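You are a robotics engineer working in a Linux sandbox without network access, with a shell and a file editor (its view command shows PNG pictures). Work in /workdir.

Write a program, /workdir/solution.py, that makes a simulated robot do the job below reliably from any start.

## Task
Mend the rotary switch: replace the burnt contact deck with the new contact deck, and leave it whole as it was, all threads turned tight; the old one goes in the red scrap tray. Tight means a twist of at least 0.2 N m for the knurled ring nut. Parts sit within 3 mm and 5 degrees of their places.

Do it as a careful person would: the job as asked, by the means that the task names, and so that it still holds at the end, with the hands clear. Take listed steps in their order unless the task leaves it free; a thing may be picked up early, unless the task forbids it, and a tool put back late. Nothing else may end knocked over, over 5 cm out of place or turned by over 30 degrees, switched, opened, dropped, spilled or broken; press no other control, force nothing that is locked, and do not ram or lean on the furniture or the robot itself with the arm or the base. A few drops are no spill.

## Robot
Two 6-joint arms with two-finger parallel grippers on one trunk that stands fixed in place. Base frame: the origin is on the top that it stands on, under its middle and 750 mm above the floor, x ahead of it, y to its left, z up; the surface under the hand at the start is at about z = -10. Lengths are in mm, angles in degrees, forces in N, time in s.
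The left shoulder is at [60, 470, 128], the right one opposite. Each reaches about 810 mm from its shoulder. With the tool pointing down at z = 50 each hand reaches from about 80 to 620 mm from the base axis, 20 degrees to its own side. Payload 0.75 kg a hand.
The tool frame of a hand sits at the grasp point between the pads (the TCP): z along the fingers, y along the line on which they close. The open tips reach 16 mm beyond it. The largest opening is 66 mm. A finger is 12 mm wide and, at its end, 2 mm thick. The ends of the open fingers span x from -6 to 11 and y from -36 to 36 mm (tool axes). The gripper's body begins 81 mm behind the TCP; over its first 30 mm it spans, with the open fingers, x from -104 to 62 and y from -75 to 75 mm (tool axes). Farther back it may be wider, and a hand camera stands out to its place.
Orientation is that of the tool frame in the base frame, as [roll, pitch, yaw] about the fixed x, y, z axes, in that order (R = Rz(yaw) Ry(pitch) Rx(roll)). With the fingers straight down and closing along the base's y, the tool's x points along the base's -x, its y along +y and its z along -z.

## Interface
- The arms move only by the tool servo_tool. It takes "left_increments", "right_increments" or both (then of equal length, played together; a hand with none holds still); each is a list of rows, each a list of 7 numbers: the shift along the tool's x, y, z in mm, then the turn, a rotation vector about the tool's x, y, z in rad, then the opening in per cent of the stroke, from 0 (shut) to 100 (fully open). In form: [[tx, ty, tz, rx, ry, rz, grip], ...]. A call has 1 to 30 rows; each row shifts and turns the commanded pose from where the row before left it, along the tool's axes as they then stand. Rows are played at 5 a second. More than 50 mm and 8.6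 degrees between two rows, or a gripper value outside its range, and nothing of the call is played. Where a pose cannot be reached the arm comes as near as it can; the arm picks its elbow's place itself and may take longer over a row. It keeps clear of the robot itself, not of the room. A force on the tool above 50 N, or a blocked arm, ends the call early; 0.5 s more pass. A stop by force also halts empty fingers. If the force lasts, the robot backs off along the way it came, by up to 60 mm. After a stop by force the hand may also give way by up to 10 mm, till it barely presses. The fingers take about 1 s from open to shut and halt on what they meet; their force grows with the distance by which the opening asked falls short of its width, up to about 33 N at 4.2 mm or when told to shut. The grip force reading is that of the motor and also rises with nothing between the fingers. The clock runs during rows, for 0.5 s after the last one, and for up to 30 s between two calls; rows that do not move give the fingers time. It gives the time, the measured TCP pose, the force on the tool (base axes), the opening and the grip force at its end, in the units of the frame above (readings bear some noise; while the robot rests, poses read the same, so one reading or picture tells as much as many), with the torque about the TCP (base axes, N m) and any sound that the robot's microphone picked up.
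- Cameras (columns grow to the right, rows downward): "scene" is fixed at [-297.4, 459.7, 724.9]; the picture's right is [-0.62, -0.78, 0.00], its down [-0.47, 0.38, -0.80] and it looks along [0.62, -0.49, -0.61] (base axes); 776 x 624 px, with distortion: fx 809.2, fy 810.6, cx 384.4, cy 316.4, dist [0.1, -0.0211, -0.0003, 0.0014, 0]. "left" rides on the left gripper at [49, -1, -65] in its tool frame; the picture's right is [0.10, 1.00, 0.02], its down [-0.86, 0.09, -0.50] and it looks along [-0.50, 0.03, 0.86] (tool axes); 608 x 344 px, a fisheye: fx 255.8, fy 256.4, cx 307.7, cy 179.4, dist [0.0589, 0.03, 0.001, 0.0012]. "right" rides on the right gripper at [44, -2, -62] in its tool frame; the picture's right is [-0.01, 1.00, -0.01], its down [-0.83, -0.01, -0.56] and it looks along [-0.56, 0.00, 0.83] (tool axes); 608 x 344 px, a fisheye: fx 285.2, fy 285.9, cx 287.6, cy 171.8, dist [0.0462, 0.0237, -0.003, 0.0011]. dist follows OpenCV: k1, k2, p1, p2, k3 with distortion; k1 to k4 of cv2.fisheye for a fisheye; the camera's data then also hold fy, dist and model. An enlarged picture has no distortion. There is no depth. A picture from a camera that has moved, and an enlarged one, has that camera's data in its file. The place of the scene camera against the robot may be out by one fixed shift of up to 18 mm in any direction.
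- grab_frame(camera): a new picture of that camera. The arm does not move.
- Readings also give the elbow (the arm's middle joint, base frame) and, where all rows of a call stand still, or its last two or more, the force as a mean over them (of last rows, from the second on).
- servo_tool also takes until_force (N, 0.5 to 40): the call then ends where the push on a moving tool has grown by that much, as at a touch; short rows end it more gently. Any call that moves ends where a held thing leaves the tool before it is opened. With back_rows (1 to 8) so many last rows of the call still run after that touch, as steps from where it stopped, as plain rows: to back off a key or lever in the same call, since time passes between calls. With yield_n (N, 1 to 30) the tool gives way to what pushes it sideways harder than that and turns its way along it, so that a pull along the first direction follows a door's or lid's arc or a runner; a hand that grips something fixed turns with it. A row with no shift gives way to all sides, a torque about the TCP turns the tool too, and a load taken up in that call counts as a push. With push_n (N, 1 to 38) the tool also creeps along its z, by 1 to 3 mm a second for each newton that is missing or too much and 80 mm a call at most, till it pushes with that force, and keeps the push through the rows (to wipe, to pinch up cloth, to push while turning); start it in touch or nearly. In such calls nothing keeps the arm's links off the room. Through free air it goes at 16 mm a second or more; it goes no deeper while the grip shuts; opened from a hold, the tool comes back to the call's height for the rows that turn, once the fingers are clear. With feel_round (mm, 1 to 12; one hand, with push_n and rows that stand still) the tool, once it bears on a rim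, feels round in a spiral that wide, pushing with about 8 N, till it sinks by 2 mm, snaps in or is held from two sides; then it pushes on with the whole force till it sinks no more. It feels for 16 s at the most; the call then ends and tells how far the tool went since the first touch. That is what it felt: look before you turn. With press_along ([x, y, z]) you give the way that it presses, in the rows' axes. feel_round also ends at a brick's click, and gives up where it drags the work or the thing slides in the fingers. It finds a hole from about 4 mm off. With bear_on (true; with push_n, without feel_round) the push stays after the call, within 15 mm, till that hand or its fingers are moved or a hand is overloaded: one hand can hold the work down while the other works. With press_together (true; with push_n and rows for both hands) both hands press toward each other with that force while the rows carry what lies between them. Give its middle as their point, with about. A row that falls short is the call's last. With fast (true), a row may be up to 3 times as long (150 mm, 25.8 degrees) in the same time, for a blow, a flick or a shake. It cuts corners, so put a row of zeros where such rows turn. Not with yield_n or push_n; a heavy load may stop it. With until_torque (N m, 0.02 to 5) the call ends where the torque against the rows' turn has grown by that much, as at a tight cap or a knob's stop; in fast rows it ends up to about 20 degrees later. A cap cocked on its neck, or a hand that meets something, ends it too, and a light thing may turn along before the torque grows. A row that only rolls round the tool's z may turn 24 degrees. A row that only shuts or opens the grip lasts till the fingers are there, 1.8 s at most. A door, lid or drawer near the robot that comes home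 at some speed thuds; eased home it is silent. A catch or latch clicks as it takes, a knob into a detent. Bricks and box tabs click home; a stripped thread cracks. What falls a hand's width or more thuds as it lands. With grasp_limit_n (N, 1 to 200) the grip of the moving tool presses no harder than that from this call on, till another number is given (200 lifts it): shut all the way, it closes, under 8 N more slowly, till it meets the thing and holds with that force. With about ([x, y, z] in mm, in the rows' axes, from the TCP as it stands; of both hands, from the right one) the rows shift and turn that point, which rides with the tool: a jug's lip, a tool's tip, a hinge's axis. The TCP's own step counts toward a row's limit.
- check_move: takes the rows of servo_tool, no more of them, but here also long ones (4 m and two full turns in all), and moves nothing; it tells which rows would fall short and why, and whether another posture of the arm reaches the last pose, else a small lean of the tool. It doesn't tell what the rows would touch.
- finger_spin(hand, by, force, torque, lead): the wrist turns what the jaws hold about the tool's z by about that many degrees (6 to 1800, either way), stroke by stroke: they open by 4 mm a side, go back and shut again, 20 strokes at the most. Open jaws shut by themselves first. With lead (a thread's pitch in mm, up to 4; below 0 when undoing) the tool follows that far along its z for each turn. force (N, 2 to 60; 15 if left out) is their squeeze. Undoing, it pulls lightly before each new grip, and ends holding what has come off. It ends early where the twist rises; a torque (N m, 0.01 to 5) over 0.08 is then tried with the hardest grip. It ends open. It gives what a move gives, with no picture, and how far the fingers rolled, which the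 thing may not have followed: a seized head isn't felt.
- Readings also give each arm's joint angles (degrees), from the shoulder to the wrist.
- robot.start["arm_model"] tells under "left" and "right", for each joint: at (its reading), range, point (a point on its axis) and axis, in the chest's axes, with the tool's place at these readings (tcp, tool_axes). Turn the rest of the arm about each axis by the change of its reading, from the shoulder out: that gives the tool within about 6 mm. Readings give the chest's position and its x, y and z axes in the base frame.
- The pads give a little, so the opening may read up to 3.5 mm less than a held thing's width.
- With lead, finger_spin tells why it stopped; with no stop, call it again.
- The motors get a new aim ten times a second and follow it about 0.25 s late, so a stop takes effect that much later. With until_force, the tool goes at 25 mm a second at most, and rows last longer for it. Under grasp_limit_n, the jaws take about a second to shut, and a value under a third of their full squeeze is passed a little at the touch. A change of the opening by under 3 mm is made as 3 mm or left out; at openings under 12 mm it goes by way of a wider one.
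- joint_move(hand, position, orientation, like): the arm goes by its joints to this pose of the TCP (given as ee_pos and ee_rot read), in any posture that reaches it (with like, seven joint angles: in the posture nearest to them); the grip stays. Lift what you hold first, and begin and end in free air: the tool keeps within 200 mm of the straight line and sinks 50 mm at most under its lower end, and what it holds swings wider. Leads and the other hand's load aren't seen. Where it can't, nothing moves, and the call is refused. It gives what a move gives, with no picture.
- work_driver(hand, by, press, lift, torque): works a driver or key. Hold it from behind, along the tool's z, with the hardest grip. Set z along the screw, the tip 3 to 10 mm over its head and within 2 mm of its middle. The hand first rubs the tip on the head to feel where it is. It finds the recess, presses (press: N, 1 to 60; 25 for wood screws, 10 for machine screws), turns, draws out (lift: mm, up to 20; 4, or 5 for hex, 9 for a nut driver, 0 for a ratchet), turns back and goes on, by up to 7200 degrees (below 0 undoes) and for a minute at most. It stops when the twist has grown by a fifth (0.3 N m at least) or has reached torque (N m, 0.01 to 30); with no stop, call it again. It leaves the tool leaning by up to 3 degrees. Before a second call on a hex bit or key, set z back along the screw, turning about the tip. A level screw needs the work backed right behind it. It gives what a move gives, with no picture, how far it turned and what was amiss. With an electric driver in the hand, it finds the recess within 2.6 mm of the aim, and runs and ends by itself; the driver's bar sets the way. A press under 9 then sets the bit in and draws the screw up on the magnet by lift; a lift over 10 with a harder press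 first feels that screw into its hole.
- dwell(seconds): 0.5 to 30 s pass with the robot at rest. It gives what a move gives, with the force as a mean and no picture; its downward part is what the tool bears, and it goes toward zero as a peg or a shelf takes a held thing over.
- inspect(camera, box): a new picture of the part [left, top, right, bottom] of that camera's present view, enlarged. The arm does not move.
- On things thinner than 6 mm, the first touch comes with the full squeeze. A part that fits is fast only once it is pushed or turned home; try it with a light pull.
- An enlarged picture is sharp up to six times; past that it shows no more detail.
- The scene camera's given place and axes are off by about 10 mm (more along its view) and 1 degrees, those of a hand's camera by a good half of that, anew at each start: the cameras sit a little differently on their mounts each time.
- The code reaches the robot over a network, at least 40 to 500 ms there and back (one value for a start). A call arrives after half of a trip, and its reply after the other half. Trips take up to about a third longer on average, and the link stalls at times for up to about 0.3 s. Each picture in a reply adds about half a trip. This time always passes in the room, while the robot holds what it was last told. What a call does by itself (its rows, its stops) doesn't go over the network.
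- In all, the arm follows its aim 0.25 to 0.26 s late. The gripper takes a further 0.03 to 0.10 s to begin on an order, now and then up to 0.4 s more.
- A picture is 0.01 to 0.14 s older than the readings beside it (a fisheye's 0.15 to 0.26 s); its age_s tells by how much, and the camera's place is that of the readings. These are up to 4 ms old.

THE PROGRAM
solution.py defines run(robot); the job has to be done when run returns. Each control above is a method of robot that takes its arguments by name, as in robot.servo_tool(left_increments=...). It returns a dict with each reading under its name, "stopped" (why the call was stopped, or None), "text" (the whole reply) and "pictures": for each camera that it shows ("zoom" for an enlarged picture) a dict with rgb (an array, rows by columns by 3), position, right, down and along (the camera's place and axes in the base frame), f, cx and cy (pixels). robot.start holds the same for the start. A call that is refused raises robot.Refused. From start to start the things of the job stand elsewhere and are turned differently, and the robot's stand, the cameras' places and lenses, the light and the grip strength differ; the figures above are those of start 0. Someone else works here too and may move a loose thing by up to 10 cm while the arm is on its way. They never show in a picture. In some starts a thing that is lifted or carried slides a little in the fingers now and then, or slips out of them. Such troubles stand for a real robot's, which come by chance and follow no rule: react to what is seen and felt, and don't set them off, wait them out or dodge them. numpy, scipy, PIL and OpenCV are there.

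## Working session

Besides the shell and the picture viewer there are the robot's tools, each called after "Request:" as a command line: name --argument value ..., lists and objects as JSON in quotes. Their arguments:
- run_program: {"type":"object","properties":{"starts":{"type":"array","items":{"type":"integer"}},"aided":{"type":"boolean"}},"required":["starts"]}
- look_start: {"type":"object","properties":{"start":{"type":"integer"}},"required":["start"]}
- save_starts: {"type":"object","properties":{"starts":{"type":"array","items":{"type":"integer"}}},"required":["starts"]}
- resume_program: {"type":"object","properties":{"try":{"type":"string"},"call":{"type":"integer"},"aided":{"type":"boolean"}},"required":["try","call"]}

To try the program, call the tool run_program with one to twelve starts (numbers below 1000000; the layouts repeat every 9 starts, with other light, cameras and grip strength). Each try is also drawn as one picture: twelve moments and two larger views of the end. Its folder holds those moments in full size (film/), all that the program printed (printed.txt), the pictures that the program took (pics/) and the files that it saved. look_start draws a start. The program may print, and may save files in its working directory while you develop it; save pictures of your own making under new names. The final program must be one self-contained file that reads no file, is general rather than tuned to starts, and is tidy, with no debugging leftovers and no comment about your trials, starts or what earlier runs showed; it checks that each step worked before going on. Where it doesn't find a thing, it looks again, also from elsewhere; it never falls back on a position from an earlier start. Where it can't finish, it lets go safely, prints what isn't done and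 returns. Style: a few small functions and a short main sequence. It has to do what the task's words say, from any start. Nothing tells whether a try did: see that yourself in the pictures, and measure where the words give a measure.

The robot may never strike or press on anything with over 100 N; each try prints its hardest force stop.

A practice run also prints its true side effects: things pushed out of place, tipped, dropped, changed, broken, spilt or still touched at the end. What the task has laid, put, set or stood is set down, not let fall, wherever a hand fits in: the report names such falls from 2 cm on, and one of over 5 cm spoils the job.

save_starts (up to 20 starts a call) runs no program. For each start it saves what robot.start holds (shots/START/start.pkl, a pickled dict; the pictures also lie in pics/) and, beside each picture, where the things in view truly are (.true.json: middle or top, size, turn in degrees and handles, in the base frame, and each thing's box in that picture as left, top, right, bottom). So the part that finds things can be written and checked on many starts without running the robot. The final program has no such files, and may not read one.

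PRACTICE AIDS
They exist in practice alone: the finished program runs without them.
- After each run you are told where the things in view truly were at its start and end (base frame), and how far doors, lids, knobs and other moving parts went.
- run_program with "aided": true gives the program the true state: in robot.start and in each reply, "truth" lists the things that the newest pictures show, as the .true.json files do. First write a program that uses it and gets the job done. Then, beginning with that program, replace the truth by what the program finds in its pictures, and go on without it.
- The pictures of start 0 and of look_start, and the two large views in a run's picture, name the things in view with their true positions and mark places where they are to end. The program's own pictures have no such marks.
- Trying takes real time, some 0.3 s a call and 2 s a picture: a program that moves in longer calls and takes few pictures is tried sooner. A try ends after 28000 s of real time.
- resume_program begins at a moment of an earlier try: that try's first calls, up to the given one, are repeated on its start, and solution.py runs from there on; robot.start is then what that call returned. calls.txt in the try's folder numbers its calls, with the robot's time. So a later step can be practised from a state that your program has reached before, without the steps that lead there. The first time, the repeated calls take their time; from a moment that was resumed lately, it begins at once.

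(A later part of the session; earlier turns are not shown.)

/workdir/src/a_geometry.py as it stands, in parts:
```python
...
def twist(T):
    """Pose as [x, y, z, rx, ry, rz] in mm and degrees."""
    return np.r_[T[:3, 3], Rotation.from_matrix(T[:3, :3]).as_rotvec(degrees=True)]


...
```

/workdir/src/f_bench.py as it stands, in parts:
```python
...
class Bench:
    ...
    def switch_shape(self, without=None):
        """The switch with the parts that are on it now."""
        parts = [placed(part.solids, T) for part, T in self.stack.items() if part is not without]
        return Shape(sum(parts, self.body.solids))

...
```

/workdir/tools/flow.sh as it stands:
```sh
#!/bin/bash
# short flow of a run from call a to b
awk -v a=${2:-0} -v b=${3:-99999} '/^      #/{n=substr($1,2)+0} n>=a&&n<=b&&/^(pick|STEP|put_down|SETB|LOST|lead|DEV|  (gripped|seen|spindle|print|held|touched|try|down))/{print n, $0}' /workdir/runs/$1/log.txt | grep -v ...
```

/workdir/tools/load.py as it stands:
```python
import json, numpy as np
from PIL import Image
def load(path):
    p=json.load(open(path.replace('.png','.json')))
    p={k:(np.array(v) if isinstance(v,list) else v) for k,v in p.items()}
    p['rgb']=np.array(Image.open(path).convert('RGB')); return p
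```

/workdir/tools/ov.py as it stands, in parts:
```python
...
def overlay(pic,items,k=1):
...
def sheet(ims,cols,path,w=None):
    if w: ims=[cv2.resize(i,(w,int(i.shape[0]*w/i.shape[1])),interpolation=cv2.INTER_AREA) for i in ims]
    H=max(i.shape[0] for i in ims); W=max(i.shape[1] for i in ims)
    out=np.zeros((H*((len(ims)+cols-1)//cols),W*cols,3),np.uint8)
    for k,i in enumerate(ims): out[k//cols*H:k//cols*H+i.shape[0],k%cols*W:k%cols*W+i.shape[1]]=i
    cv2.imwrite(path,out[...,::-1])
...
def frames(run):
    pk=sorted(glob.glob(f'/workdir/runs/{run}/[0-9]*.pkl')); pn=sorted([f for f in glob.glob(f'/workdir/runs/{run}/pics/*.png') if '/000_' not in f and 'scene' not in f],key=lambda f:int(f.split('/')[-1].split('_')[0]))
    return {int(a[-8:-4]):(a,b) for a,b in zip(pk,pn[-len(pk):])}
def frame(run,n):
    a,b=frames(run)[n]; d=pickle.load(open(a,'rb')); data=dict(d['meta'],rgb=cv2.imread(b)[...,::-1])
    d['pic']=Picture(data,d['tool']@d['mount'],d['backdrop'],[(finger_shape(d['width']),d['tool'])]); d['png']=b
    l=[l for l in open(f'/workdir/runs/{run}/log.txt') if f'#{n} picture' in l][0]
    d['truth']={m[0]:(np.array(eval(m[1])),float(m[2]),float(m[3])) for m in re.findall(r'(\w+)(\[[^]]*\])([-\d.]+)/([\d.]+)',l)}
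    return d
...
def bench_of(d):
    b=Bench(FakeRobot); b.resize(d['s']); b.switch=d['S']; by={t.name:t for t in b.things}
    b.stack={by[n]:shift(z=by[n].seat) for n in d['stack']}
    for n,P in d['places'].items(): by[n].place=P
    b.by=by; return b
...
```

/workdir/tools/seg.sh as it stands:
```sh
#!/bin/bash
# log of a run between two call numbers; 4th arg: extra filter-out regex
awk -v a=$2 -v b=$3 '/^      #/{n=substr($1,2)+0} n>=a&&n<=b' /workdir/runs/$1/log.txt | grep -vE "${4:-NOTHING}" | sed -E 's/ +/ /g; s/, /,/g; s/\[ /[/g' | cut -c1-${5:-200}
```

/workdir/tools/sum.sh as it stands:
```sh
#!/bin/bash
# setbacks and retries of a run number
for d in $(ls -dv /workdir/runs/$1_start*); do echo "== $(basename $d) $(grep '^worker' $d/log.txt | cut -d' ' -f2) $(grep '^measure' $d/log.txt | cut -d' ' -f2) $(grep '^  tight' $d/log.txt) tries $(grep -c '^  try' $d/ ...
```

```bash
cd /workdir && tools/sum.sh 038; for d in runs/038_*; do grep -E "^  (spindle|pushed)" $d/log.txt | sed -E 's/ +/ /g; s/spindle//' | cut -c1-60 | tr '\n' ';'; echo; done
```

```text
== 038_start52 left 1.01   tight 0.46 0.04 0.36 tries 4
== 038_start53 left 0.99   tight 0.45 0.07 0.36 tries 4
== 038_start55 left 0.99   tight 0.44 0.05 0.36 tries 4
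#261 take_off scale plate | SETBACK stopped in row 6 (left hand): the held thing left the tool; the commanded pose is now the measured one
#261 take_off scale plate | LOST scale plate [292.51  82.4  115.36 120.74 133.18  -0.09]
== 038_start56 right 1.01   tight 0.63 0.07 0.36 tries 4
== 038_start57 left 1.01   tight 0.53 0.01 0.36 tries 4
#314 scrap burnt deck | SETBACK the fingers missed the burnt deck
#335 scrap burnt deck | SETBACK the fingers missed the burnt deck
#353 scrap burnt deck | SETBACK the fingers missed the burnt deck
#372 scrap burnt deck | SETBACK the fingers missed the burnt deck
#392 scrap burnt deck | SETBACK the fingers missed the burnt deck
#409 scrap burnt deck | SETBACK the fingers missed the burnt deck
#432 scrap burnt deck | SETBACK the fingers missed the burnt deck
#452 scrap burnt deck | SETBACK the fingers missed the burnt deck
== 038_start58 left 1.06   tight 0.5 0.06 0.36 tries 4
#397 put_on new deck | SETBACK stopped in row 7 (left hand): the held thing left the tool; the commanded pose is now the measured one
#397 put_on new deck | LOST new deck [ 175.41  -30.81  104.4   -80.06 -160.63   -0.57]
  ring nut 0.84 [ 0.02 -0.52 6.57 0.05 0.04 0.08];  new deck 0.89 [ 0.04 -0.17 0.27 -0.38 -0.12 0.19];  scale plate 0.78 [-0.04 -0.04 -0.11 -0.54 0.29 0.09];  ring nut 0.83 [ 0.6 0.37 6.2 -0.05 0.12 -0.08];  ring nut 0.97 [ 0.35 1.28 -0.72 -0.53 0.05 0.3 ]; pushed [ 1.45 0.97 83.11 3.05 -4.34 -0.94] 83.32 [-0.4 0.4 ;  knob 0.76 [ 0.34 0.56 2.04 -0.29 -0.09 -1.69];
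  ring nut 0.85 [-0.26 -0.97 7.08 0.3 0.02 -0.06];  new deck 0.89 [-0.04 -0.19 0.21 -0.35 0.26 0.07];  scale plate 0.89 [-0.02 0.01 -0.15 -0.24 0.19 0.01];  ring nut 0.84 [ 0.67 -0.34 7.33 0.02 0.13 0.17];  ring nut 0.89 [ 0.73 -0.26 0.96 -0.1 0.13 0.04]; pushed [ 1.03 1. 81.6 0.46 -1.58 -0.11] 82.28 [-2.2 4.2 40.;  knob 0.89 [-0.05 0.72 -0.6 -1. -0.04 -0.43];
  ring nut 0.81 [-0.47 -0.85 6.21 0.13 -0. -0.02];  scale plate 0.75 [ 0.51 -0.75 0.65 0.23 0.1 -1.46];  new deck 0.87 [ 0.02 -0.33 0.85 -0.19 0.04 -0.31];  scale plate 0.89 [ 0.01 -0.14 0.38 -0.07 0.01 -0.21];  ring nut 0.82 [ 0.08 -0.25 5.82 0.04 0.05 -0.29];  ring nut 0.93 [-0.24 -0.27 1.04 0.14 -0.01 -0.11]; pushed [ 0.54 -0.28 82.13 0.42 -1.29 -0.32] 81.98 [-1.6 3.2;  knob 0.92 [-0.1 -0.27 0.56 -0.28 0.06 -0.53];
  ring nut 0.84 [-0.49 -0.37 5.11 0.26 -0.03 -0. ];  new deck 0.81 [ 0.04 -0.3 0.57 -0.34 -0.21 -0.05];  scale plate 0.78 [-0.02 -0.09 0.22 0.01 0.05 -0.31];  ring nut 0.84 [ 0.18 0.08 5.03 -0.01 0.13 0.13];  ring nut 0.92 [ 0.19 -0.07 0.16 -0.06 0.14 -0.36]; pushed [-0.18 -0.14 85.63 0.52 2.8 -0.11] 83.86 [-0.8 -2.3 ;  knob 0.81 [ 0.1 0.01 0.6 -0.53 -0.04 0.36];
  ring nut 0.71 [-0.64 -0.83 7.69 0.11 -0.15 -0.15];  new deck 0.8 [ 0.13 -0.23 0.78 0.15 -0.36 -0.35];  scale plate 0.74 [ 0.05 0. 0.12 0.12 -0.17 -0.21];  ring nut 0.62 [-0.57 -1.15 6.45 0.28 -0.02 -0. ];  ring nut 0.62 [-0.57 -1.15 6.45 0.28 -0.02 -0. ];  ring nut 0.87 [ 0.04 -0.8 1.03 0.34 0.02 -0.11]; pushed [ 0.84 1.42 83.18 2.71 -3.32 -0.15] 83.47 [ 1.1 -2.6;  knob 0.89 [-0.02 -0.16 0.21 -0.36 -0.15 -0.47];
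  ring nut 0.76 [-0.36 -0.64 6.35 0.03 -0.04 -0.16];  new deck 0.88 [-0.04 -0.27 0.83 0.01 0.14 -0.27];  scale plate 0.93 [-0.01 -0.05 0.23 0.2 0.15 -0.11];  ring nut 0.74 [ 0.29 -0.08 6.23 -0.08 0.05 -0.24];  ring nut 0.86 [ 0.37 -0.19 1.16 -0.15 0.03 0.02]; pushed [ 1.13 -0. 88.7 0.18 -1.25 0.04] 87.41 [-2.2 4.8 38.;  knob 0.81 [ 0.12 0.29 1.03 -0.38 0.03 0.24];
```

```bash
cd /workdir && tools/flow.sh 038_start57 296 480 'STEP' | head -40; tools/seg.sh 038_start57 300 315 'glide' 220
```

```text
314 gripped 10.8 44.91 [0.0 -0.9 0.9 -0.0 -0.0 0.0]
314 SETBACK the fingers missed the burnt deck
320 pick right burnt deck 180.0 0.0 0.1 [297.56 15.7 49.0 -0. -0. -102.9]
335 gripped 10.8 44.91 [0.6 -0.4 0.2 -0.0 0.1 0.0]
335 SETBACK the fingers missed the burnt deck
341 pick right burnt deck 180.0 0.0 0.1 [297.56 15.7 49.0 -0. -0. -102.9]
353 gripped 10.8 44.91 [-0.4 -0.7 0.2 0.1 0.1 0.3]
353 SETBACK the fingers missed the burnt deck
359 pick right burnt deck 180.0 0.0 0.1 [297.56 15.7 49.0 -0. -0. -102.9]
372 gripped 10.8 44.91 [-0.0 -0.7 1.0 -0.0 0.0 0.1]
372 SETBACK the fingers missed the burnt deck
378 pick right burnt deck 180.0 0.0 0.1 [297.56 15.7 49.0 -0. -0. -102.9]
392 gripped 10.8 44.91 [0.2 -1.0 2.4 -0.1 0.1 -0.0]
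392 SETBACK the fingers missed the burnt deck
398 pick right burnt deck 180.0 0.0 0.1 [297.56 15.7 49.0 -0. -0. -102.9]
409 gripped 10.8 44.91 [-0.0 -0.9 1.2 0.0 0.0 -0.2]
409 SETBACK the fingers missed the burnt deck
415 pick right burnt deck 180.0 0.0 0.1 [297.56 15.7 49.0 -0. -0. -102.9]
432 gripped 10.8 44.91 [0.5 -0.9 3.0 0.0 0.1 0.0]
432 SETBACK the fingers missed the burnt deck
438 pick right burnt deck 180.0 0.0 0.1 [297.56 15.7 49.0 -0. -0. -102.9]
452 gripped 10.9 44.91 [-0.4 -0.8 2.3 0.1 -0.0 0.0]
452 SETBACK the fingers missed the burnt deck
458 pick right burnt deck 180.0 0.0 0.1 [297.56 15.7 49.0 -0. -0. -102.9]
471 gripped 43.5 44.91 [-0.4 -0.4 -2.0 0.1 -0.1 0.0]
480 held burnt deck 0.68 moved [-0.1 0.1 0.0 0.3 0.1 0.0] in tool [1.3 -0.1 17.4] w 43.5
 #300 r t408.1 n4 [304.0,38.8,115.1] [-177.9,1.6,-100.7] F [12.9,26.6,3.4] M [-0.35,0.06,0.0] w 66.0
 #302 picture deck[114.0,-14.0,5.0]-70.0/0 plat[165.0,151.0,2.0]-75.0/0 nut[311.0,209.0,3.0]110.0/0 knob[246.0,165.0,10.0]-150.0/0 burnt[305.0,24.0,54.0]-102.0/0 tray[335.0,-136.0,10.0]-99.0/0
 switch 0.68 [-1.48 -2.73 1.99 0.31 0.58 0.21]
 #303 r t410.4 n2 [299.5,39.4,92.1] [-178.0,1.6,-100.4] F [11.4,25.3,2.0] M [-0.26,0.09,0.0] w 66.0
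 #304 r t411.6 n3 [299.1,38.2,102.4] [-177.9,3.0,-100.4] F [11.6,24.8,2.6] M [-0.27,0.17,0.0] w 66.0
 #306 picture deck[114.0,-14.0,5.0]-70.0/0 plat[165.0,151.0,2.0]-75.0/0 nut[311.0,209.0,3.0]110.0/0 knob[246.0,165.0,10.0]-150.0/0 burnt[305.0,24.0,54.0]-102.0/0 tray[335.0,-136.0,10.0]-99.0/0
 switch 0.67 [0.29 -0.03 0.75 0.06 0.16 0.15]
 #307 r t413.9 n2 [299.5,38.0,96.4] [-177.9,3.0,-100.4] F [7.3,16.2,3.4] M [-0.27,0.23,-0.01] w 66.0
 #308 r t414.9 n1 [299.8,37.7,98.3] [-177.9,3.0,-100.4] F [-4.5,-7.3,-3.9] M [0.17,-0.15,-0.02] w 58.9
 #309 r t416.3 n4 [300.1,38.2,80.2] [-177.8,3.3,-100.1] F [3.2,4.2,4.4] M [-0.31,0.22,-0.04] w 58.9
 #310 r t417.3 n2 [300.7,39.7,83.2] [-177.7,3.6,-100.1] F [2.9,5.3,4.2] M [-0.25,0.21,-0.01] w 58.9
 #311 r t418.2 n2 [300.0,37.2,74.7] [-177.8,2.9,-100.1] F [8.7,17.0,2.5] M [-0.34,0.12,0.03] w 58.9
 #312 r t419.3 n2 [300.6,38.6,81.8] [-177.7,3.2,-100.1] F [-1.9,-6.0,-2.8] M [0.06,0.07,0.03] w 58.9
 #313 r t420.3 n2 [299.9,39.1,79.3] [-177.6,3.3,-100.1] F [4.6,7.5,1.4] M [-0.04,-0.05,0.04] w 58.9
 #314 r t421.7 n1 [299.1,38.8,79.3] [-177.7,3.1,-100.1] F [-2.8,-6.7,-0.4] M [-0.08,0.14,-0.01] w 10.8
 gripped 10.8 44.91 [0.09 -0.96 0.92 -0.06 -0.01 0.03]
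SETBACK the fingers missed the burnt deck
STEP scrap burnt deck
```

```bash
cd /workdir && tools/seg.sh 038_start52 655 700 'glide|creep' 150
```

```text
 #655 l t986.4 n1 [328.8,22.0,124.1] [-179.3,1.1,172.6] F [9.6,-15.6,9.1] M [0.32,0.27,0.0] w 12.0
 #656 l t987.5 n1 [328.8,22.0,124.1] [-179.3,1.2,172.6] F [9.0,-15.4,10.5] M [0.39,0.28,0.06] w 12.0
 #657 l t988.5 n1 [328.7,22.1,124.1] [-179.2,1.3,172.6] F [7.3,-13.5,11.9] M [0.41,0.36,0.05] w 12.0
 down [1.45 1.1 92.79 0.56 -0.95 -0.36] 87.32 [7.3 -13.5 11.9]
 #658 l t992.0 n14 [328.0,23.2,118.2] [-178.8,1.4,172.0] F [9.4,-15.0,2.5] M [-0.29,-0.08,-0.03] w 12.0
 #659 l t993.0 n1 [328.1,23.4,117.5] [-178.8,1.4,172.0] F [7.9,-14.7,3.1] M [0.27,0.2,0.03] w 12.0
 #660 l t993.9 n1 [328.0,23.2,116.0] [-178.8,1.4,172.0] F [7.4,-12.7,3.6] M [0.24,0.15,0.0] w 12.0
 #661 l t995.0 n1 [328.1,23.1,115.5] [-178.7,1.5,172.0] F [10.5,-16.7,8.8] M [0.27,0.22,0.05] w 12.0
 #662 l t996.0 n1 [328.1,23.1,115.5] [-178.6,1.5,172.0] F [8.3,-15.2,8.6] M [0.33,0.26,0.06] w 12.0
 #663 l t996.9 n1 [328.1,23.2,115.5] [-178.5,1.7,172.1] F [7.8,-14.6,10.5] M [0.37,0.29,0.01] w 12.0
 #664 l t997.9 n1 [328.1,23.2,115.5] [-178.5,1.7,172.1] F [6.7,-11.7,12.2] M [0.45,0.27,0.03] w 12.0
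 down [0.86 0.55 84.2 0.95 -1.64 -0.88] 87.32 [6.7 -11.7 12.2]
 #665 l t999.0 n2 [328.1,23.2,115.5] [-178.5,1.7,172.1] F [7.1,-14.9,6.5] M [0.25,0.23,0.02] w 12.0
 #666 l t1000.0 n1 [328.1,23.3,115.5] [-178.3,1.8,172.1] F [9.6,-16.1,8.9] M [0.36,0.28,0.03] w 12.0
 #667 l t1001.0 n1 [328.0,23.3,115.5] [-178.3,1.8,172.1] F [7.6,-14.8,10.2] M [0.32,0.27,0.02] w 12.0
 #668 l t1002.0 n1 [328.0,23.4,115.5] [-178.0,2.0,172.1] F [8.3,-12.8,12.4] M [0.35,0.28,0.03] w 12.0
 #669 l t1003.0 n1 [327.9,23.5,115.5] [-178.0,2.1,172.1] F [7.4,-12.8,11.7] M [0.37,0.3,0.03] w 12.0
 #670 l t1003.9 n1 [327.9,23.6,115.5] [-177.8,2.2,172.1] F [6.6,-11.2,14.0] M [0.4,0.32,0.03] w 12.0
 #671 l t1004.9 n1 [327.9,24.0,115.2] [-177.6,2.3,172.1] F [6.9,-11.8,15.4] M [0.35,0.31,0.01] w 12.0
 #672 l t1005.8 n1 [327.9,24.1,115.2] [-177.5,2.4,172.1] F [5.2,-9.7,15.8] M [0.42,0.34,0.01] w 12.0
 #673 l t1006.8 n1 [327.8,24.1,115.2] [-177.4,2.5,172.1] F [4.3,-8.9,18.2] M [0.49,0.35,0.03] w 12.0
 #674 l t1007.7 n1 [327.8,24.2,115.2] [-177.2,2.7,172.1] F [4.4,-7.4,19.1] M [0.48,0.38,0.0] w 12.0
 #675 l t1008.6 n1 [327.8,24.3,115.1] [-177.1,2.8,172.1] F [3.2,-6.6,20.8] M [0.5,0.36,0.03] w 12.0
 #676 l t1009.6 n1 [327.8,24.4,115.0] [-176.9,2.9,172.1] F [3.8,-7.5,21.1] M [0.5,0.34,-0.03] w 12.0
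 #677 l t1010.5 n1 [327.8,24.4,115.0] [-176.9,2.9,172.1] F [-2.6,4.0,17.8] M [0.44,0.24,0.01] w 12.0
 #678 l t1011.5 n1 [327.8,24.4,115.0] [-176.9,2.9,172.1] F [0.3,-1.8,21.4] M [0.7,0.38,-0.02] w 12.0
 #679 l t1012.4 n1 [327.7,24.4,115.0] [-176.8,3.0,172.1] F [0.3,-1.6,24.5] M [0.67,0.42,0.0] w 12.0
 #680 l t1013.4 n1 [327.7,24.5,114.9] [-176.7,3.1,172.1] F [0.0,-1.0,26.6] M [0.74,0.42,0.0] w 12.0
 #681 l t1014.4 n1 [327.6,24.2,114.5] [-176.4,3.3,172.1] F [0.8,-2.5,28.3] M [0.81,0.58,0.0] w 12.0
 #682 l t1015.4 n1 [327.6,24.3,114.5] [-176.3,3.4,172.1] F [1.1,-2.6,29.6] M [0.81,0.66,0.02] w 12.0
 #683 l t1016.3 n1 [327.5,24.3,114.5] [-176.2,3.5,172.1] F [0.6,-1.2,31.9] M [0.87,0.69,0.03] w 12.0
 #684 l t1017.2 n1 [327.5,24.3,114.4] [-176.1,3.6,172.1] F [-0.5,-0.6,34.4] M [0.87,0.68,0.05] w 12.0
 #685 l t1018.2 n1 [327.5,24.3,114.4] [-175.9,3.7,172.2] F [0.2,-0.5,35.1] M [0.88,0.76,0.0] w 12.0
 #686 l t1019.1 n1 [327.5,24.3,114.3] [-175.8,3.8,172.2] F [-0.4,0.4,37.8] M [0.88,0.75,0.03] w 12.0
 pushed [1.45 0.97 83.11 3.05 -4.34 -0.94] 83.32 [-0.4 0.4 37.8]
 #687 l t1020.5 n3 [327.7,24.4,115.3] [-175.8,3.8,172.2] F [-5.2,8.3,-5.4] M [-0.26,-0.11,0.04] w 12.0
 #688 l t1022.1 n1 [328.2,24.7,115.4] [-175.9,4.0,172.2] F [-3.0,6.5,-2.3] M [-0.29,-0.1,-0.06] w 26.0
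 #689 l t1024.1 n6 [329.5,23.8,151.5] [-176.1,4.2,171.8] F [-1.1,0.8,-7.0] M [-0.3,-0.08,0.0] w 26.0
 #690 l t1025.3 n2 [328.4,24.0,139.9] [179.9,-0.3,172.4] F [-11.3,18.5,-6.3] M [-0.16,-0.13,-0.03] w 26.0
 #691 l t1026.9 n1 [328.6,24.1,139.7] [179.7,-1.1,172.7] F [-12.8,20.5,-5.8] M [-0.29,-0.09,-0.03] w 66.0
 #693 picture deck[326.0,18.0,53.0]-99.0/0 plat[325.0,18.0,65.0]-100.0/0 nut[326.0,17.0,74.0]-101.0/0 knob[327.0,17.0,96.0]-102.0/0 burnt[357.0,-234.0
 switch 0.66 [-0.11 -0.31 1.41 0.52 0.52 0. ]
 #695 picture deck[326.0,18.0,53.0]-99.0/0 plat[325.0,18.0,65.0]-100.0/0 nut[326.0,17.0,74.0]-101.0/0 knob[327.0,17.0,96.0]-102.0/0 burnt[357.0,-234.0
 spindle knob 0.76 [0.34 0.56 2.04 -0.29 -0.09 -1.69]
STEP stand_down
 #697 l t1033.1 n1 [328.6,24.1,139.7] [179.7,-1.1,172.7] F [-12.0,20.2,-6.4] M [-0.31,-0.09,0.0] w 66.0
 #698 l t1034.3 n2 [329.0,23.7,150.0] [179.7,-1.0,172.7] F [-13.1,20.1,-7.0] M [-0.27,-0.12,-0.01] w 66.0
 #700 r t1037.2 n1 [246.2,-276.9,213.0] [-177.9,1.8,-161.5] F [-1.7,-0.2,-1.0] M [0.15,-0.17,-0.02] w 65.6
```

```bash
cd /workdir && grep -E "^mount|^worker|^measure" runs/038_start57/log.txt | cut -c1-250; cat > /tmp/c.py <<'E'
import sys; sys.path.insert(0,'/workdir/tools')
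from ov import *
ims=[]
F=frames('038_start57'); print(list(F)[:6])
for r,n in (('038_start57',306),('038_start57',480),('038_start57',list(F)[3])):
    d=frame(r,n); b=bench_of(d); pic=d['pic']; items=[]
    if n==306:
        s,S=fit(pic,b.switch_shape(),b.switch,(5,5,5,1.5,1.5,2)); print(s,twist(inv(b.switch)@S)); items=[(b.switch_shape(),S)]
    im=overlay(pic,items); pic.soft=im.astype(np.float32); f=pic.fingers; pic.fingers=[]
    ims.append(overlay(pic,[(f[0][0],pic.place@inv(frame(r,306)['mount']))]))
sheet(ims,3,'/tmp/a.png')
E
python /tmp/c.py; for d in runs/0{29,3[0-8]}_*; do grep -h "^mount" $d/log.txt | cut -d' ' -f2 | tr '\n' '/' ; echo -n ' '; done
```

```text
mount 1.0 [ 11.34  -7.29 -17.72]
mount 0.45 [-9.48 -0.54 -6.79]
measure 1.01 -1.33 [0.61 0.44 0.5  0.66 0.1 ]
worker left [ 297.56   15.78    0.     -0.     -0.   -102.97] [array([-0.18, -0.32,  1.44,  4.44, -0.7 , -1.67]), array([ -5.38, -20.11,  -7.09,  -1.97,   2.3 ,  -2.41])]
[4, 7, 12, 15, 19, 22]
0.6663168940188877 [-1.02  0.03 -4.16  0.06  0.16  0.15]
0.97/0.91/ 0.74/0.75/ 0.98/1.0/ 0.76/0.92/ 0.97/1.0/ 0.98/0.69/ 0.74/0.89/ 0.97/0.84/ 0.99/0.74/ 0.92/0.89/ 1.0/0.93/ 0.99/1.0/ 0.88/0.78/ 0.99/1.0/ 0.98/0.74/ 0.87/0.91/ 0.88/0.74/ 0.98/1.0/ 1.0/0.78/ 0.97/1.0/ 0.76/0.9/ 0.98/0.92/ 1.0/1.0/ 0.98/0.92/ 0.74/0.99/ 0.98/0.69/     0.93/0.85/ 1.0/0.74/ 0.98/0.66/ 0.94/0.96/ 1.0/0.74/ 0.99/0.65/ 1.0/0.73/ 0.91/0.99/ 1.0/0.45/ 0.84/0.87/ 
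```

View /tmp/a.png

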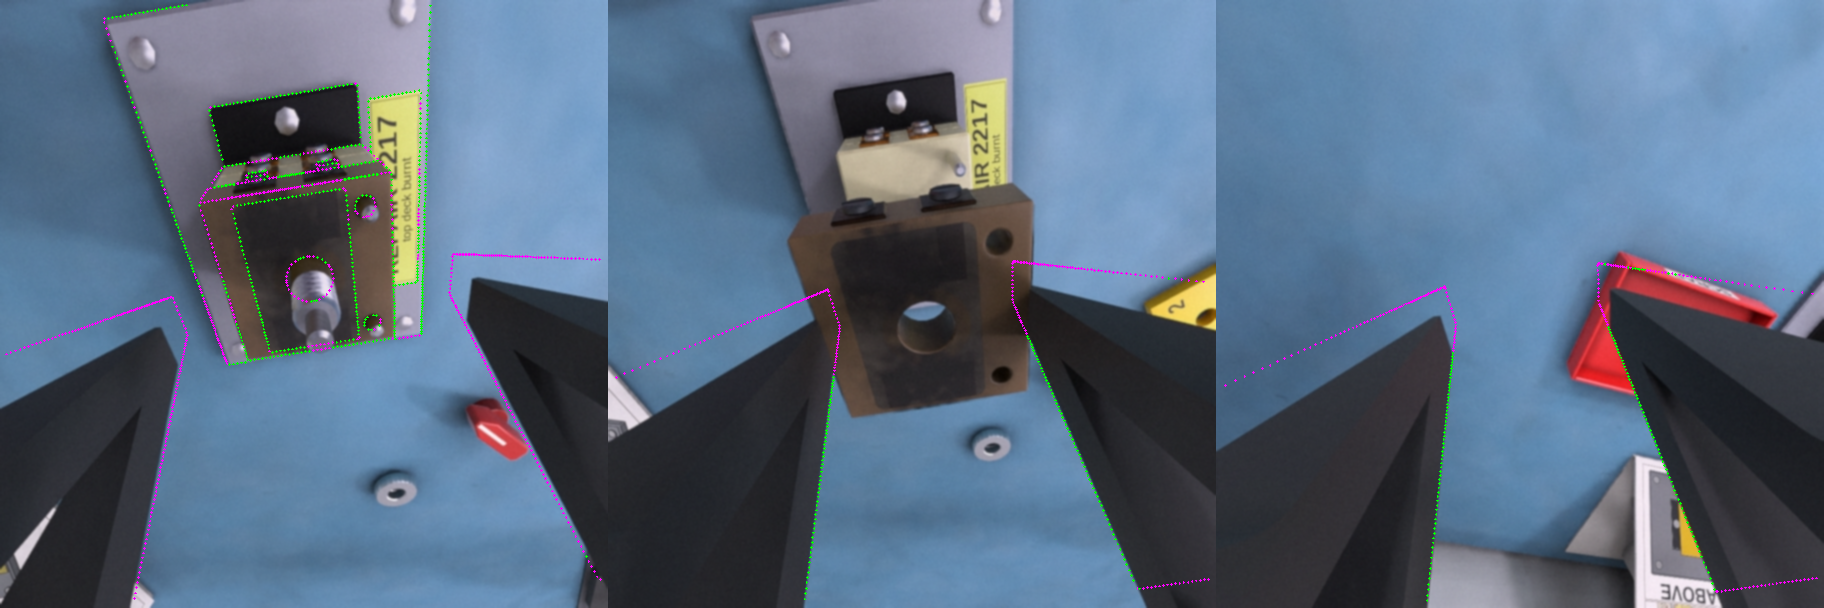

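```bash
cd /workdir && wc -l src/*.py && cat src/e_arm.py
```

```text
   65 src/a_geometry.py
  238 src/b_vision.py
  111 src/c_parts.py
   59 src/d_search.py
   63 src/devtools.py
  244 src/e_arm.py
  137 src/f_bench.py
  225 src/g_finding.py
  186 src/h_handling.py
  234 src/i_job.py
 1562 total
from d_search import *


# ---------------------------------------------------------------- one arm

DOWN = pose(turn=(0, 180, 0))
TIP = shift(2, 0, 16)  # between the ends of the fingers
GAPE = 14.0  # by how much the fingers open round a part
MOVING_JOINTS = [0, 1, 3, 4, 5, 6]
DRAG = np.array([0.15, 1.0, 0.5, 0.12, 0.25, 0.2])  # degrees by which friction holds a joint back
STRETCH = 595.0  # farthest that the wrist is sent from the shoulder
# The hand behind its fingers, as boxes that run back from a front face: x from, x to, half their width in y, z of the front.
HAND = np.array([(-20, 20, 62, -45), (-27, 27, 75, -81), (25, 66, 14, -55), (-112, -27, 23, -108)])
HAND_CORNERS = np.array([(x, k * y, z - back) for *xs, y, z in HAND for x in xs for k in (-1, 1) for back in (0, 50, 130)])


def hanging(position, yaw=0.0, lean=0.0):
    """The tool with its fingers down, leant about the line on which they close."""
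    return shift(*position) @ spin(yaw) @ DOWN @ pose(turn=(0, lean, 0))


def heading(T):
    """The yaw of the hanging tool that closes along the same line as the tool at T."""
    return np.degrees(np.arctan2(-T[0, 1], T[1, 1]))


def intrusion(points, opening):
    """How deep these points, given in the tool's frame, reach into the hand or the room that it needs."""
    x, y, z = points.T
    flare = np.clip(16 - z, 0, 45)
    fingers = (-6 - 0.36 * flare, 11 + 0.33 * flare, opening / 2 + 3 + 0.46 * flare, 16)
    boxes = (fingers, *(HAND + (-7, 7, 7, 7)))
    return max(np.min([x - x0, x1 - x, half - np.abs(y), front - z], axis=0).max() for x0, x1, half, front in boxes)


class Arm:
    """An arm, with what is known of its friction and of how its readings and its camera's mount are off."""

    def __init__(self, robot, side):
        self.robot, self.side = robot, side
        model, chest = robot.start["arm_model"][side], np.array(robot.start["chest position"])
        self.zero = np.array(model["at"])[MOVING_JOINTS]
        self.pivots = np.array(model["point"])[MOVING_JOINTS] + chest
        self.axes = np.array(model["axis"])[MOVING_JOINTS]
        self.rest = pose(model["tcp"] + chest, Rotation.from_matrix(np.transpose(model["tool_axes"])).as_matrix())
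        self.shoulder, self.wrist = self.pivots[1], apply(inv(self.rest), self.pivots[4])
        self.links = norm(np.diff(self.pivots[[1, 2, 4]], axis=0), axis=1)
        self.sign = np.sign(self.shoulder[1])
        self.note(robot.start)
        self.command, self.opening = self.reading, 100.0
        self.load, self.grip, self.span = None, None, 0.0
        self.view = Picture(robot.start["pictures"][side])
        self.mount = inv(self.reading) @ self.view.place
        self.skew, self.offset = np.eye(3), np.array([0, 0, 6.0])
        self.friction = {1: [7.0], -1: [7.0]}
        self.lead = np.c_[np.zeros(6), DRAG]  # for each joint, its sag and its drag
        self.lead_doubt = np.tile(np.diag([0.15, 0.01]), (6, 1, 1))

    def note(self, reply):
        def value(name):
            return np.array(reply[f"{self.side}_{name}"], float)

        self.reading = pose(value("ee_pos"), Rotation.from_euler("xyz", value("ee_rot"), degrees=True).as_matrix())
        self.joints, self.width = value("joint angles")[MOVING_JOINTS], float(value("grip_width"))
        self.force, self.torque = value("force"), -value("wrist_torque") @ self.reading[:3, 2]
        return reply

    @property
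    def tool(self):
        """Where the tool truly is."""
        return pose(self.reading[:3, 3] + self.offset, self.skew @ self.reading[:3, :3])

    def anchor(self, seen, true):
        """Take in that a thing which the hand sees at one pose truly stands at another."""
        tool = true @ inv(seen) @ self.tool
        self.offset, self.skew = tool[:3, 3] - self.reading[:3, 3], tool[:3, :3] @ self.reading[:3, :3].T

    def as_read(self, T):
        return pose(T[:3, 3] - self.offset, self.skew.T @ T[:3, :3])

    def forward(self, joints):
        T = np.eye(4)
        for pivot, axis, angle in zip(self.pivots, self.axes, joints - self.zero):
            T = T @ pose(pivot, axis * angle) @ pose(-pivot)
        return T @ self.rest

    def jacobian(self):
        """The tool's twist for one degree of each joint."""
        back = inv(self.forward(self.joints))
        return np.array([twist(back @ self.forward(self.joints + 0.01 * j)) for j in np.eye(6)]).T / 0.01

    def bearing(self, T):
        x, y, _ = apply(T, self.wrist) - self.shoulder
        return np.degrees(np.arctan2(y, x))

    def roll_at(self, T):
        """The turn of the last joint, anticlockwise from above, with the tool hanging at T."""
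        return wrap(heading(T) - self.bearing(T))

    def contortion(self, T):
        """By how many mm and degrees the pose T lies outside the arm's easy range; under 1 within it."""
        (upper, fore), way = self.links, apply(T, self.wrist) - self.shoulder
        dip = np.arccos(min(1, (way @ way + fore ** 2 - upper ** 2) / (2 * norm(way) * fore))) - np.arcsin(way[2] / norm(way))
        x, y, z = (spin(self.bearing(T)) @ pose(turn=(0, 90 + np.degrees(dip), 0)))[:3, 2] @ T[:3, :3]
        bend, plain = np.degrees(np.arccos(z)), self.roll_at(T)
        roll = max(abs(plain), abs(plain + wrap(np.degrees(np.arctan2(-y, -x)) - plain)))
        lifted = self.as_read(T @ shift(z=-50))
        excess = (norm(self.in_reach(lifted) - lifted), 250 - norm(way[:2]), roll - 165, bend - 116, 0.9 * tilt_of(T @ DOWN) - bend)
        return np.maximum(excess, 0).sum() + roll / 200

    def in_reach(self, T, stretch=STRETCH):
        """T, drawn level towards the shoulder if it lies too far from it."""
        x, y, z = apply(T, self.wrist) - self.shoulder
        excess = max(0, 1 - np.sqrt(stretch ** 2 - z ** 2) / np.hypot(x, y))
        return shift(-excess * x, -excess * y) @ T

    def line(self, start, goal, stride):
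        """Poses up to the goal, at most stride mm apart, turning the way that the last joint allows."""
        turn = self.roll_at(goal) + self.bearing(goal) - self.roll_at(start) - self.bearing(start)
        way, lean = goal[:3, 3] - start[:3, 3], twist(inv(spin(turn) @ start) @ goal)[3:]
        count = int(max(norm(way) / stride, (abs(turn) + norm(lean)) / 8)) + 1
        return [pose(start[:3, 3] + k * way, (spin(k * turn) @ start @ pose(turn=k * lean))[:3, :3])
                for k in np.arange(1, count + 1) / count]

    def row(self, T):
        """The row that takes the command to T, in the finest steps that the robot takes."""
        step = twist(inv(self.command) @ self.in_reach(T, STRETCH + 7))
        way, turn = step[:3].round(1), step[3:].round(2)
        self.command = self.command @ pose(way, turn)
        self.lead_doubt += np.diag([0.1, 0.0005]) * (norm(way) + 1) / 300
        return [*way.tolist(), *np.radians(turn).tolist(), self.opening]

    def play(self, poses, **until):
        """Command these poses, one row each; False where the stop that was asked for ends them."""
        for first in range(0, len(poses), 30):
            rows = [self.row(T) for T in poses[first:first + 30]]
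            reply = self.note(self.robot.servo_tool(**{f"{self.side}_increments": rows}, **until))
            trace(self, poses[first:first + 30], reply["stopped"])  # DEV
            if reply["stopped"] or "out of reach" in reply["text"]:
                self.command = self.reading
                if until and "asked" in str(reply["stopped"]):
                    return False
                raise Setback(reply["stopped"] or "a pose is out of reach")
            if self.load and not self.spans(self.span):
                raise Setback(f"the {self.load.name} has slipped from the fingers")
        return True

    def go(self, T, stride=25.0):
        """A long move through free air."""
        self.play(self.line(self.command, self.in_reach(self.as_read(T)), stride))

    def glide(self, T, stride=8.0, free=True):
        """A short straight move, each joint led by its sag and friction; what a free move misses corrects these."""
        goal, J, before = self.in_reach(self.as_read(T)), self.jacobian(), self.reading
        turns = np.linalg.solve(J, twist(inv(before) @ goal))
        ways = np.c_[np.ones(6), np.sign(turns) * (np.abs(turns) > 0.2 * DRAG)]
        lead = untwist(J @ (self.lead * ways).sum(axis=1))
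        self.play(self.line(self.command, before @ lead, 25) + self.line(before @ lead, goal @ lead, stride))
        miss, ending = (np.linalg.solve(self.jacobian(), twist(inv(T) @ goal)) for T in (self.reading, before))
        steady = np.abs(ending - turns) < 0.8 * np.abs(turns) + 0.05
        telling = free & steady & ((np.abs(turns - miss) > 0.1 * DRAG) | (np.abs(miss) > 0.3 * DRAG))
        spread = (self.lead_doubt * ways[:, None]).sum(axis=2)
        gain = spread * (telling / ((spread * ways).sum(axis=1) + 0.03))[:, None]
        self.lead = np.clip(self.lead + gain * miss[:, None], (-2.5, 0), 2.5)
        self.lead_doubt += np.diag([0.005, 0]) - gain[:, :, None] * spread[:, None]
        log('     glide', turns, 'miss', twist(inv(self.reading) @ goal), miss, 'lead', self.lead.T.ravel())

    def reach(self, T, within=1.0):
        """Glide to T, and again while the tool is farther off than within mm."""
        for _ in range(5):
            if norm(twist(inv(self.tool) @ T) * (1, 1, 0.7, 0.6, 0.6, 0.6)) < within:
                return
            self.glide(T)

    def creep(self, height, force):
        """Go straight down or up to a height in small steps; False where more than force N holds the tool back."""
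        way, J = np.sign(height - self.tool[2, 3]), self.jacobian()
        turns = np.linalg.solve(J, np.r_[self.reading[2, :3] * way, 0, 0, 0])
        lead = self.lead[:, 0] + self.lead[:, 1] * np.sign(turns) * (np.abs(turns) > 0.15 * np.abs(turns).max())
        self.play(self.line(self.command, self.reading @ untwist(J @ lead), 4))
        while way * (height - self.tool[2, 3]) > 0:
            before = self.tool[2, 3]
            self.play([shift(z=2 * way) @ self.command])
            moved, push = way * (self.tool[2, 3] - before), -way * self.force[2]
            log('     creep', self.tool[:3, 3], self.force, np.median(self.friction[way][-15:]))
            if push > min(np.median(self.friction[way][-15:]) + force + 4 * (moved > 0.6), 40):
                return False
            if moved > 1.4:
                self.friction[way].append(push)
        return True

    def rise(self, mm):
        self.play(self.line(self.command, shift(z=mm) @ self.command, 6))

    def wiggle(self, drift):
        """Rock the hand a little about its wrist as it drifts sideways, so that a hole which bears on a rim slips over it."""
        wrist, T = pose(self.wrist), pose(drift) @ self.command
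        leans = [(*spin(60 * i)[:2, 0] * min(1, (i + 1) / 6), 1.5 * np.sin(1.7 * i)) for i in range(13)]
        self.play([T @ wrist @ pose(turn=lean) @ inv(wrist) for lean in leans] + [T])

    def roll(self, degrees, stride=23.0, **until):
        """Turn the last joint alone, anticlockwise from above."""
        count = int(abs(degrees) / stride) + 1
        return self.play([self.command @ spin(-degrees * (i + 1) / count) for i in range(count)], **until)

    def open_to(self, mm):
        self.opening = float(np.clip(mm / 0.66, 0, 100))
        self.play([self.command])

    def spans(self, mm):
        """Whether the fingers stand as far apart as they do on a thing of this width."""
        return abs(self.width - mm + 1) < 4

    def look(self, wide=False):
        """A picture from the hand at rest: the whole view, or its middle enlarged."""
        self.note(self.robot.dwell(seconds=0.5))
        if wide:
            data = self.robot.grab_frame(camera=self.side)["pictures"][self.side]
        else:
            middle = int(self.view.project(apply(self.view.place @ inv(self.mount), (0, 0, 30)))[0])
            half = int(self.view.size[1]) // 2
            data = self.robot.inspect(camera=self.side, box=[middle - half, 0, middle + half, half * 3 // 2])["pictures"]["zoom"]
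        keep(self, data)  # DEV
        held = [(self.load.shape, self.tool @ self.grip)] if self.load else []
        return Picture(data, self.tool @ self.mount, self.view.backdrop, [(finger_shape(self.width), self.tool), *held])

    def calibrate(self):
        """Learn the table's colour, and where the camera sits on the hand from how it sees the fingers."""
        self.view = self.look(wide=True)
        bare_table(self.view)
        self.open_to(36)
        picture, tips, knuckles = self.look(), finger_shape(self.width, -14), finger_shape(self.width, -45, -14)
        fits = []
        for depth in range(-15, 16, 5):
            T = pose(picture.place[:3, 2] * depth) @ self.tool
            picture.fingers = [(knuckles, T)]
            _, T = slide(picture, tips, T, 15)
            for reaches in ((16, 10), (6, 4, 3)):
                picture.fingers = [(knuckles, T)]
                share, T = fit(picture, tips, T, (10, 10, 10, 0.003, 0.003, 0.003), reaches=reaches)
            fits.append((share, T))
        log('mount', best(fits)[0], (inv(best(fits)[1]) @ picture.place - self.mount)[:3, 3])
        self.mount = inv(best(fits)[1]) @ picture.place
        self.open_to(66)
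```

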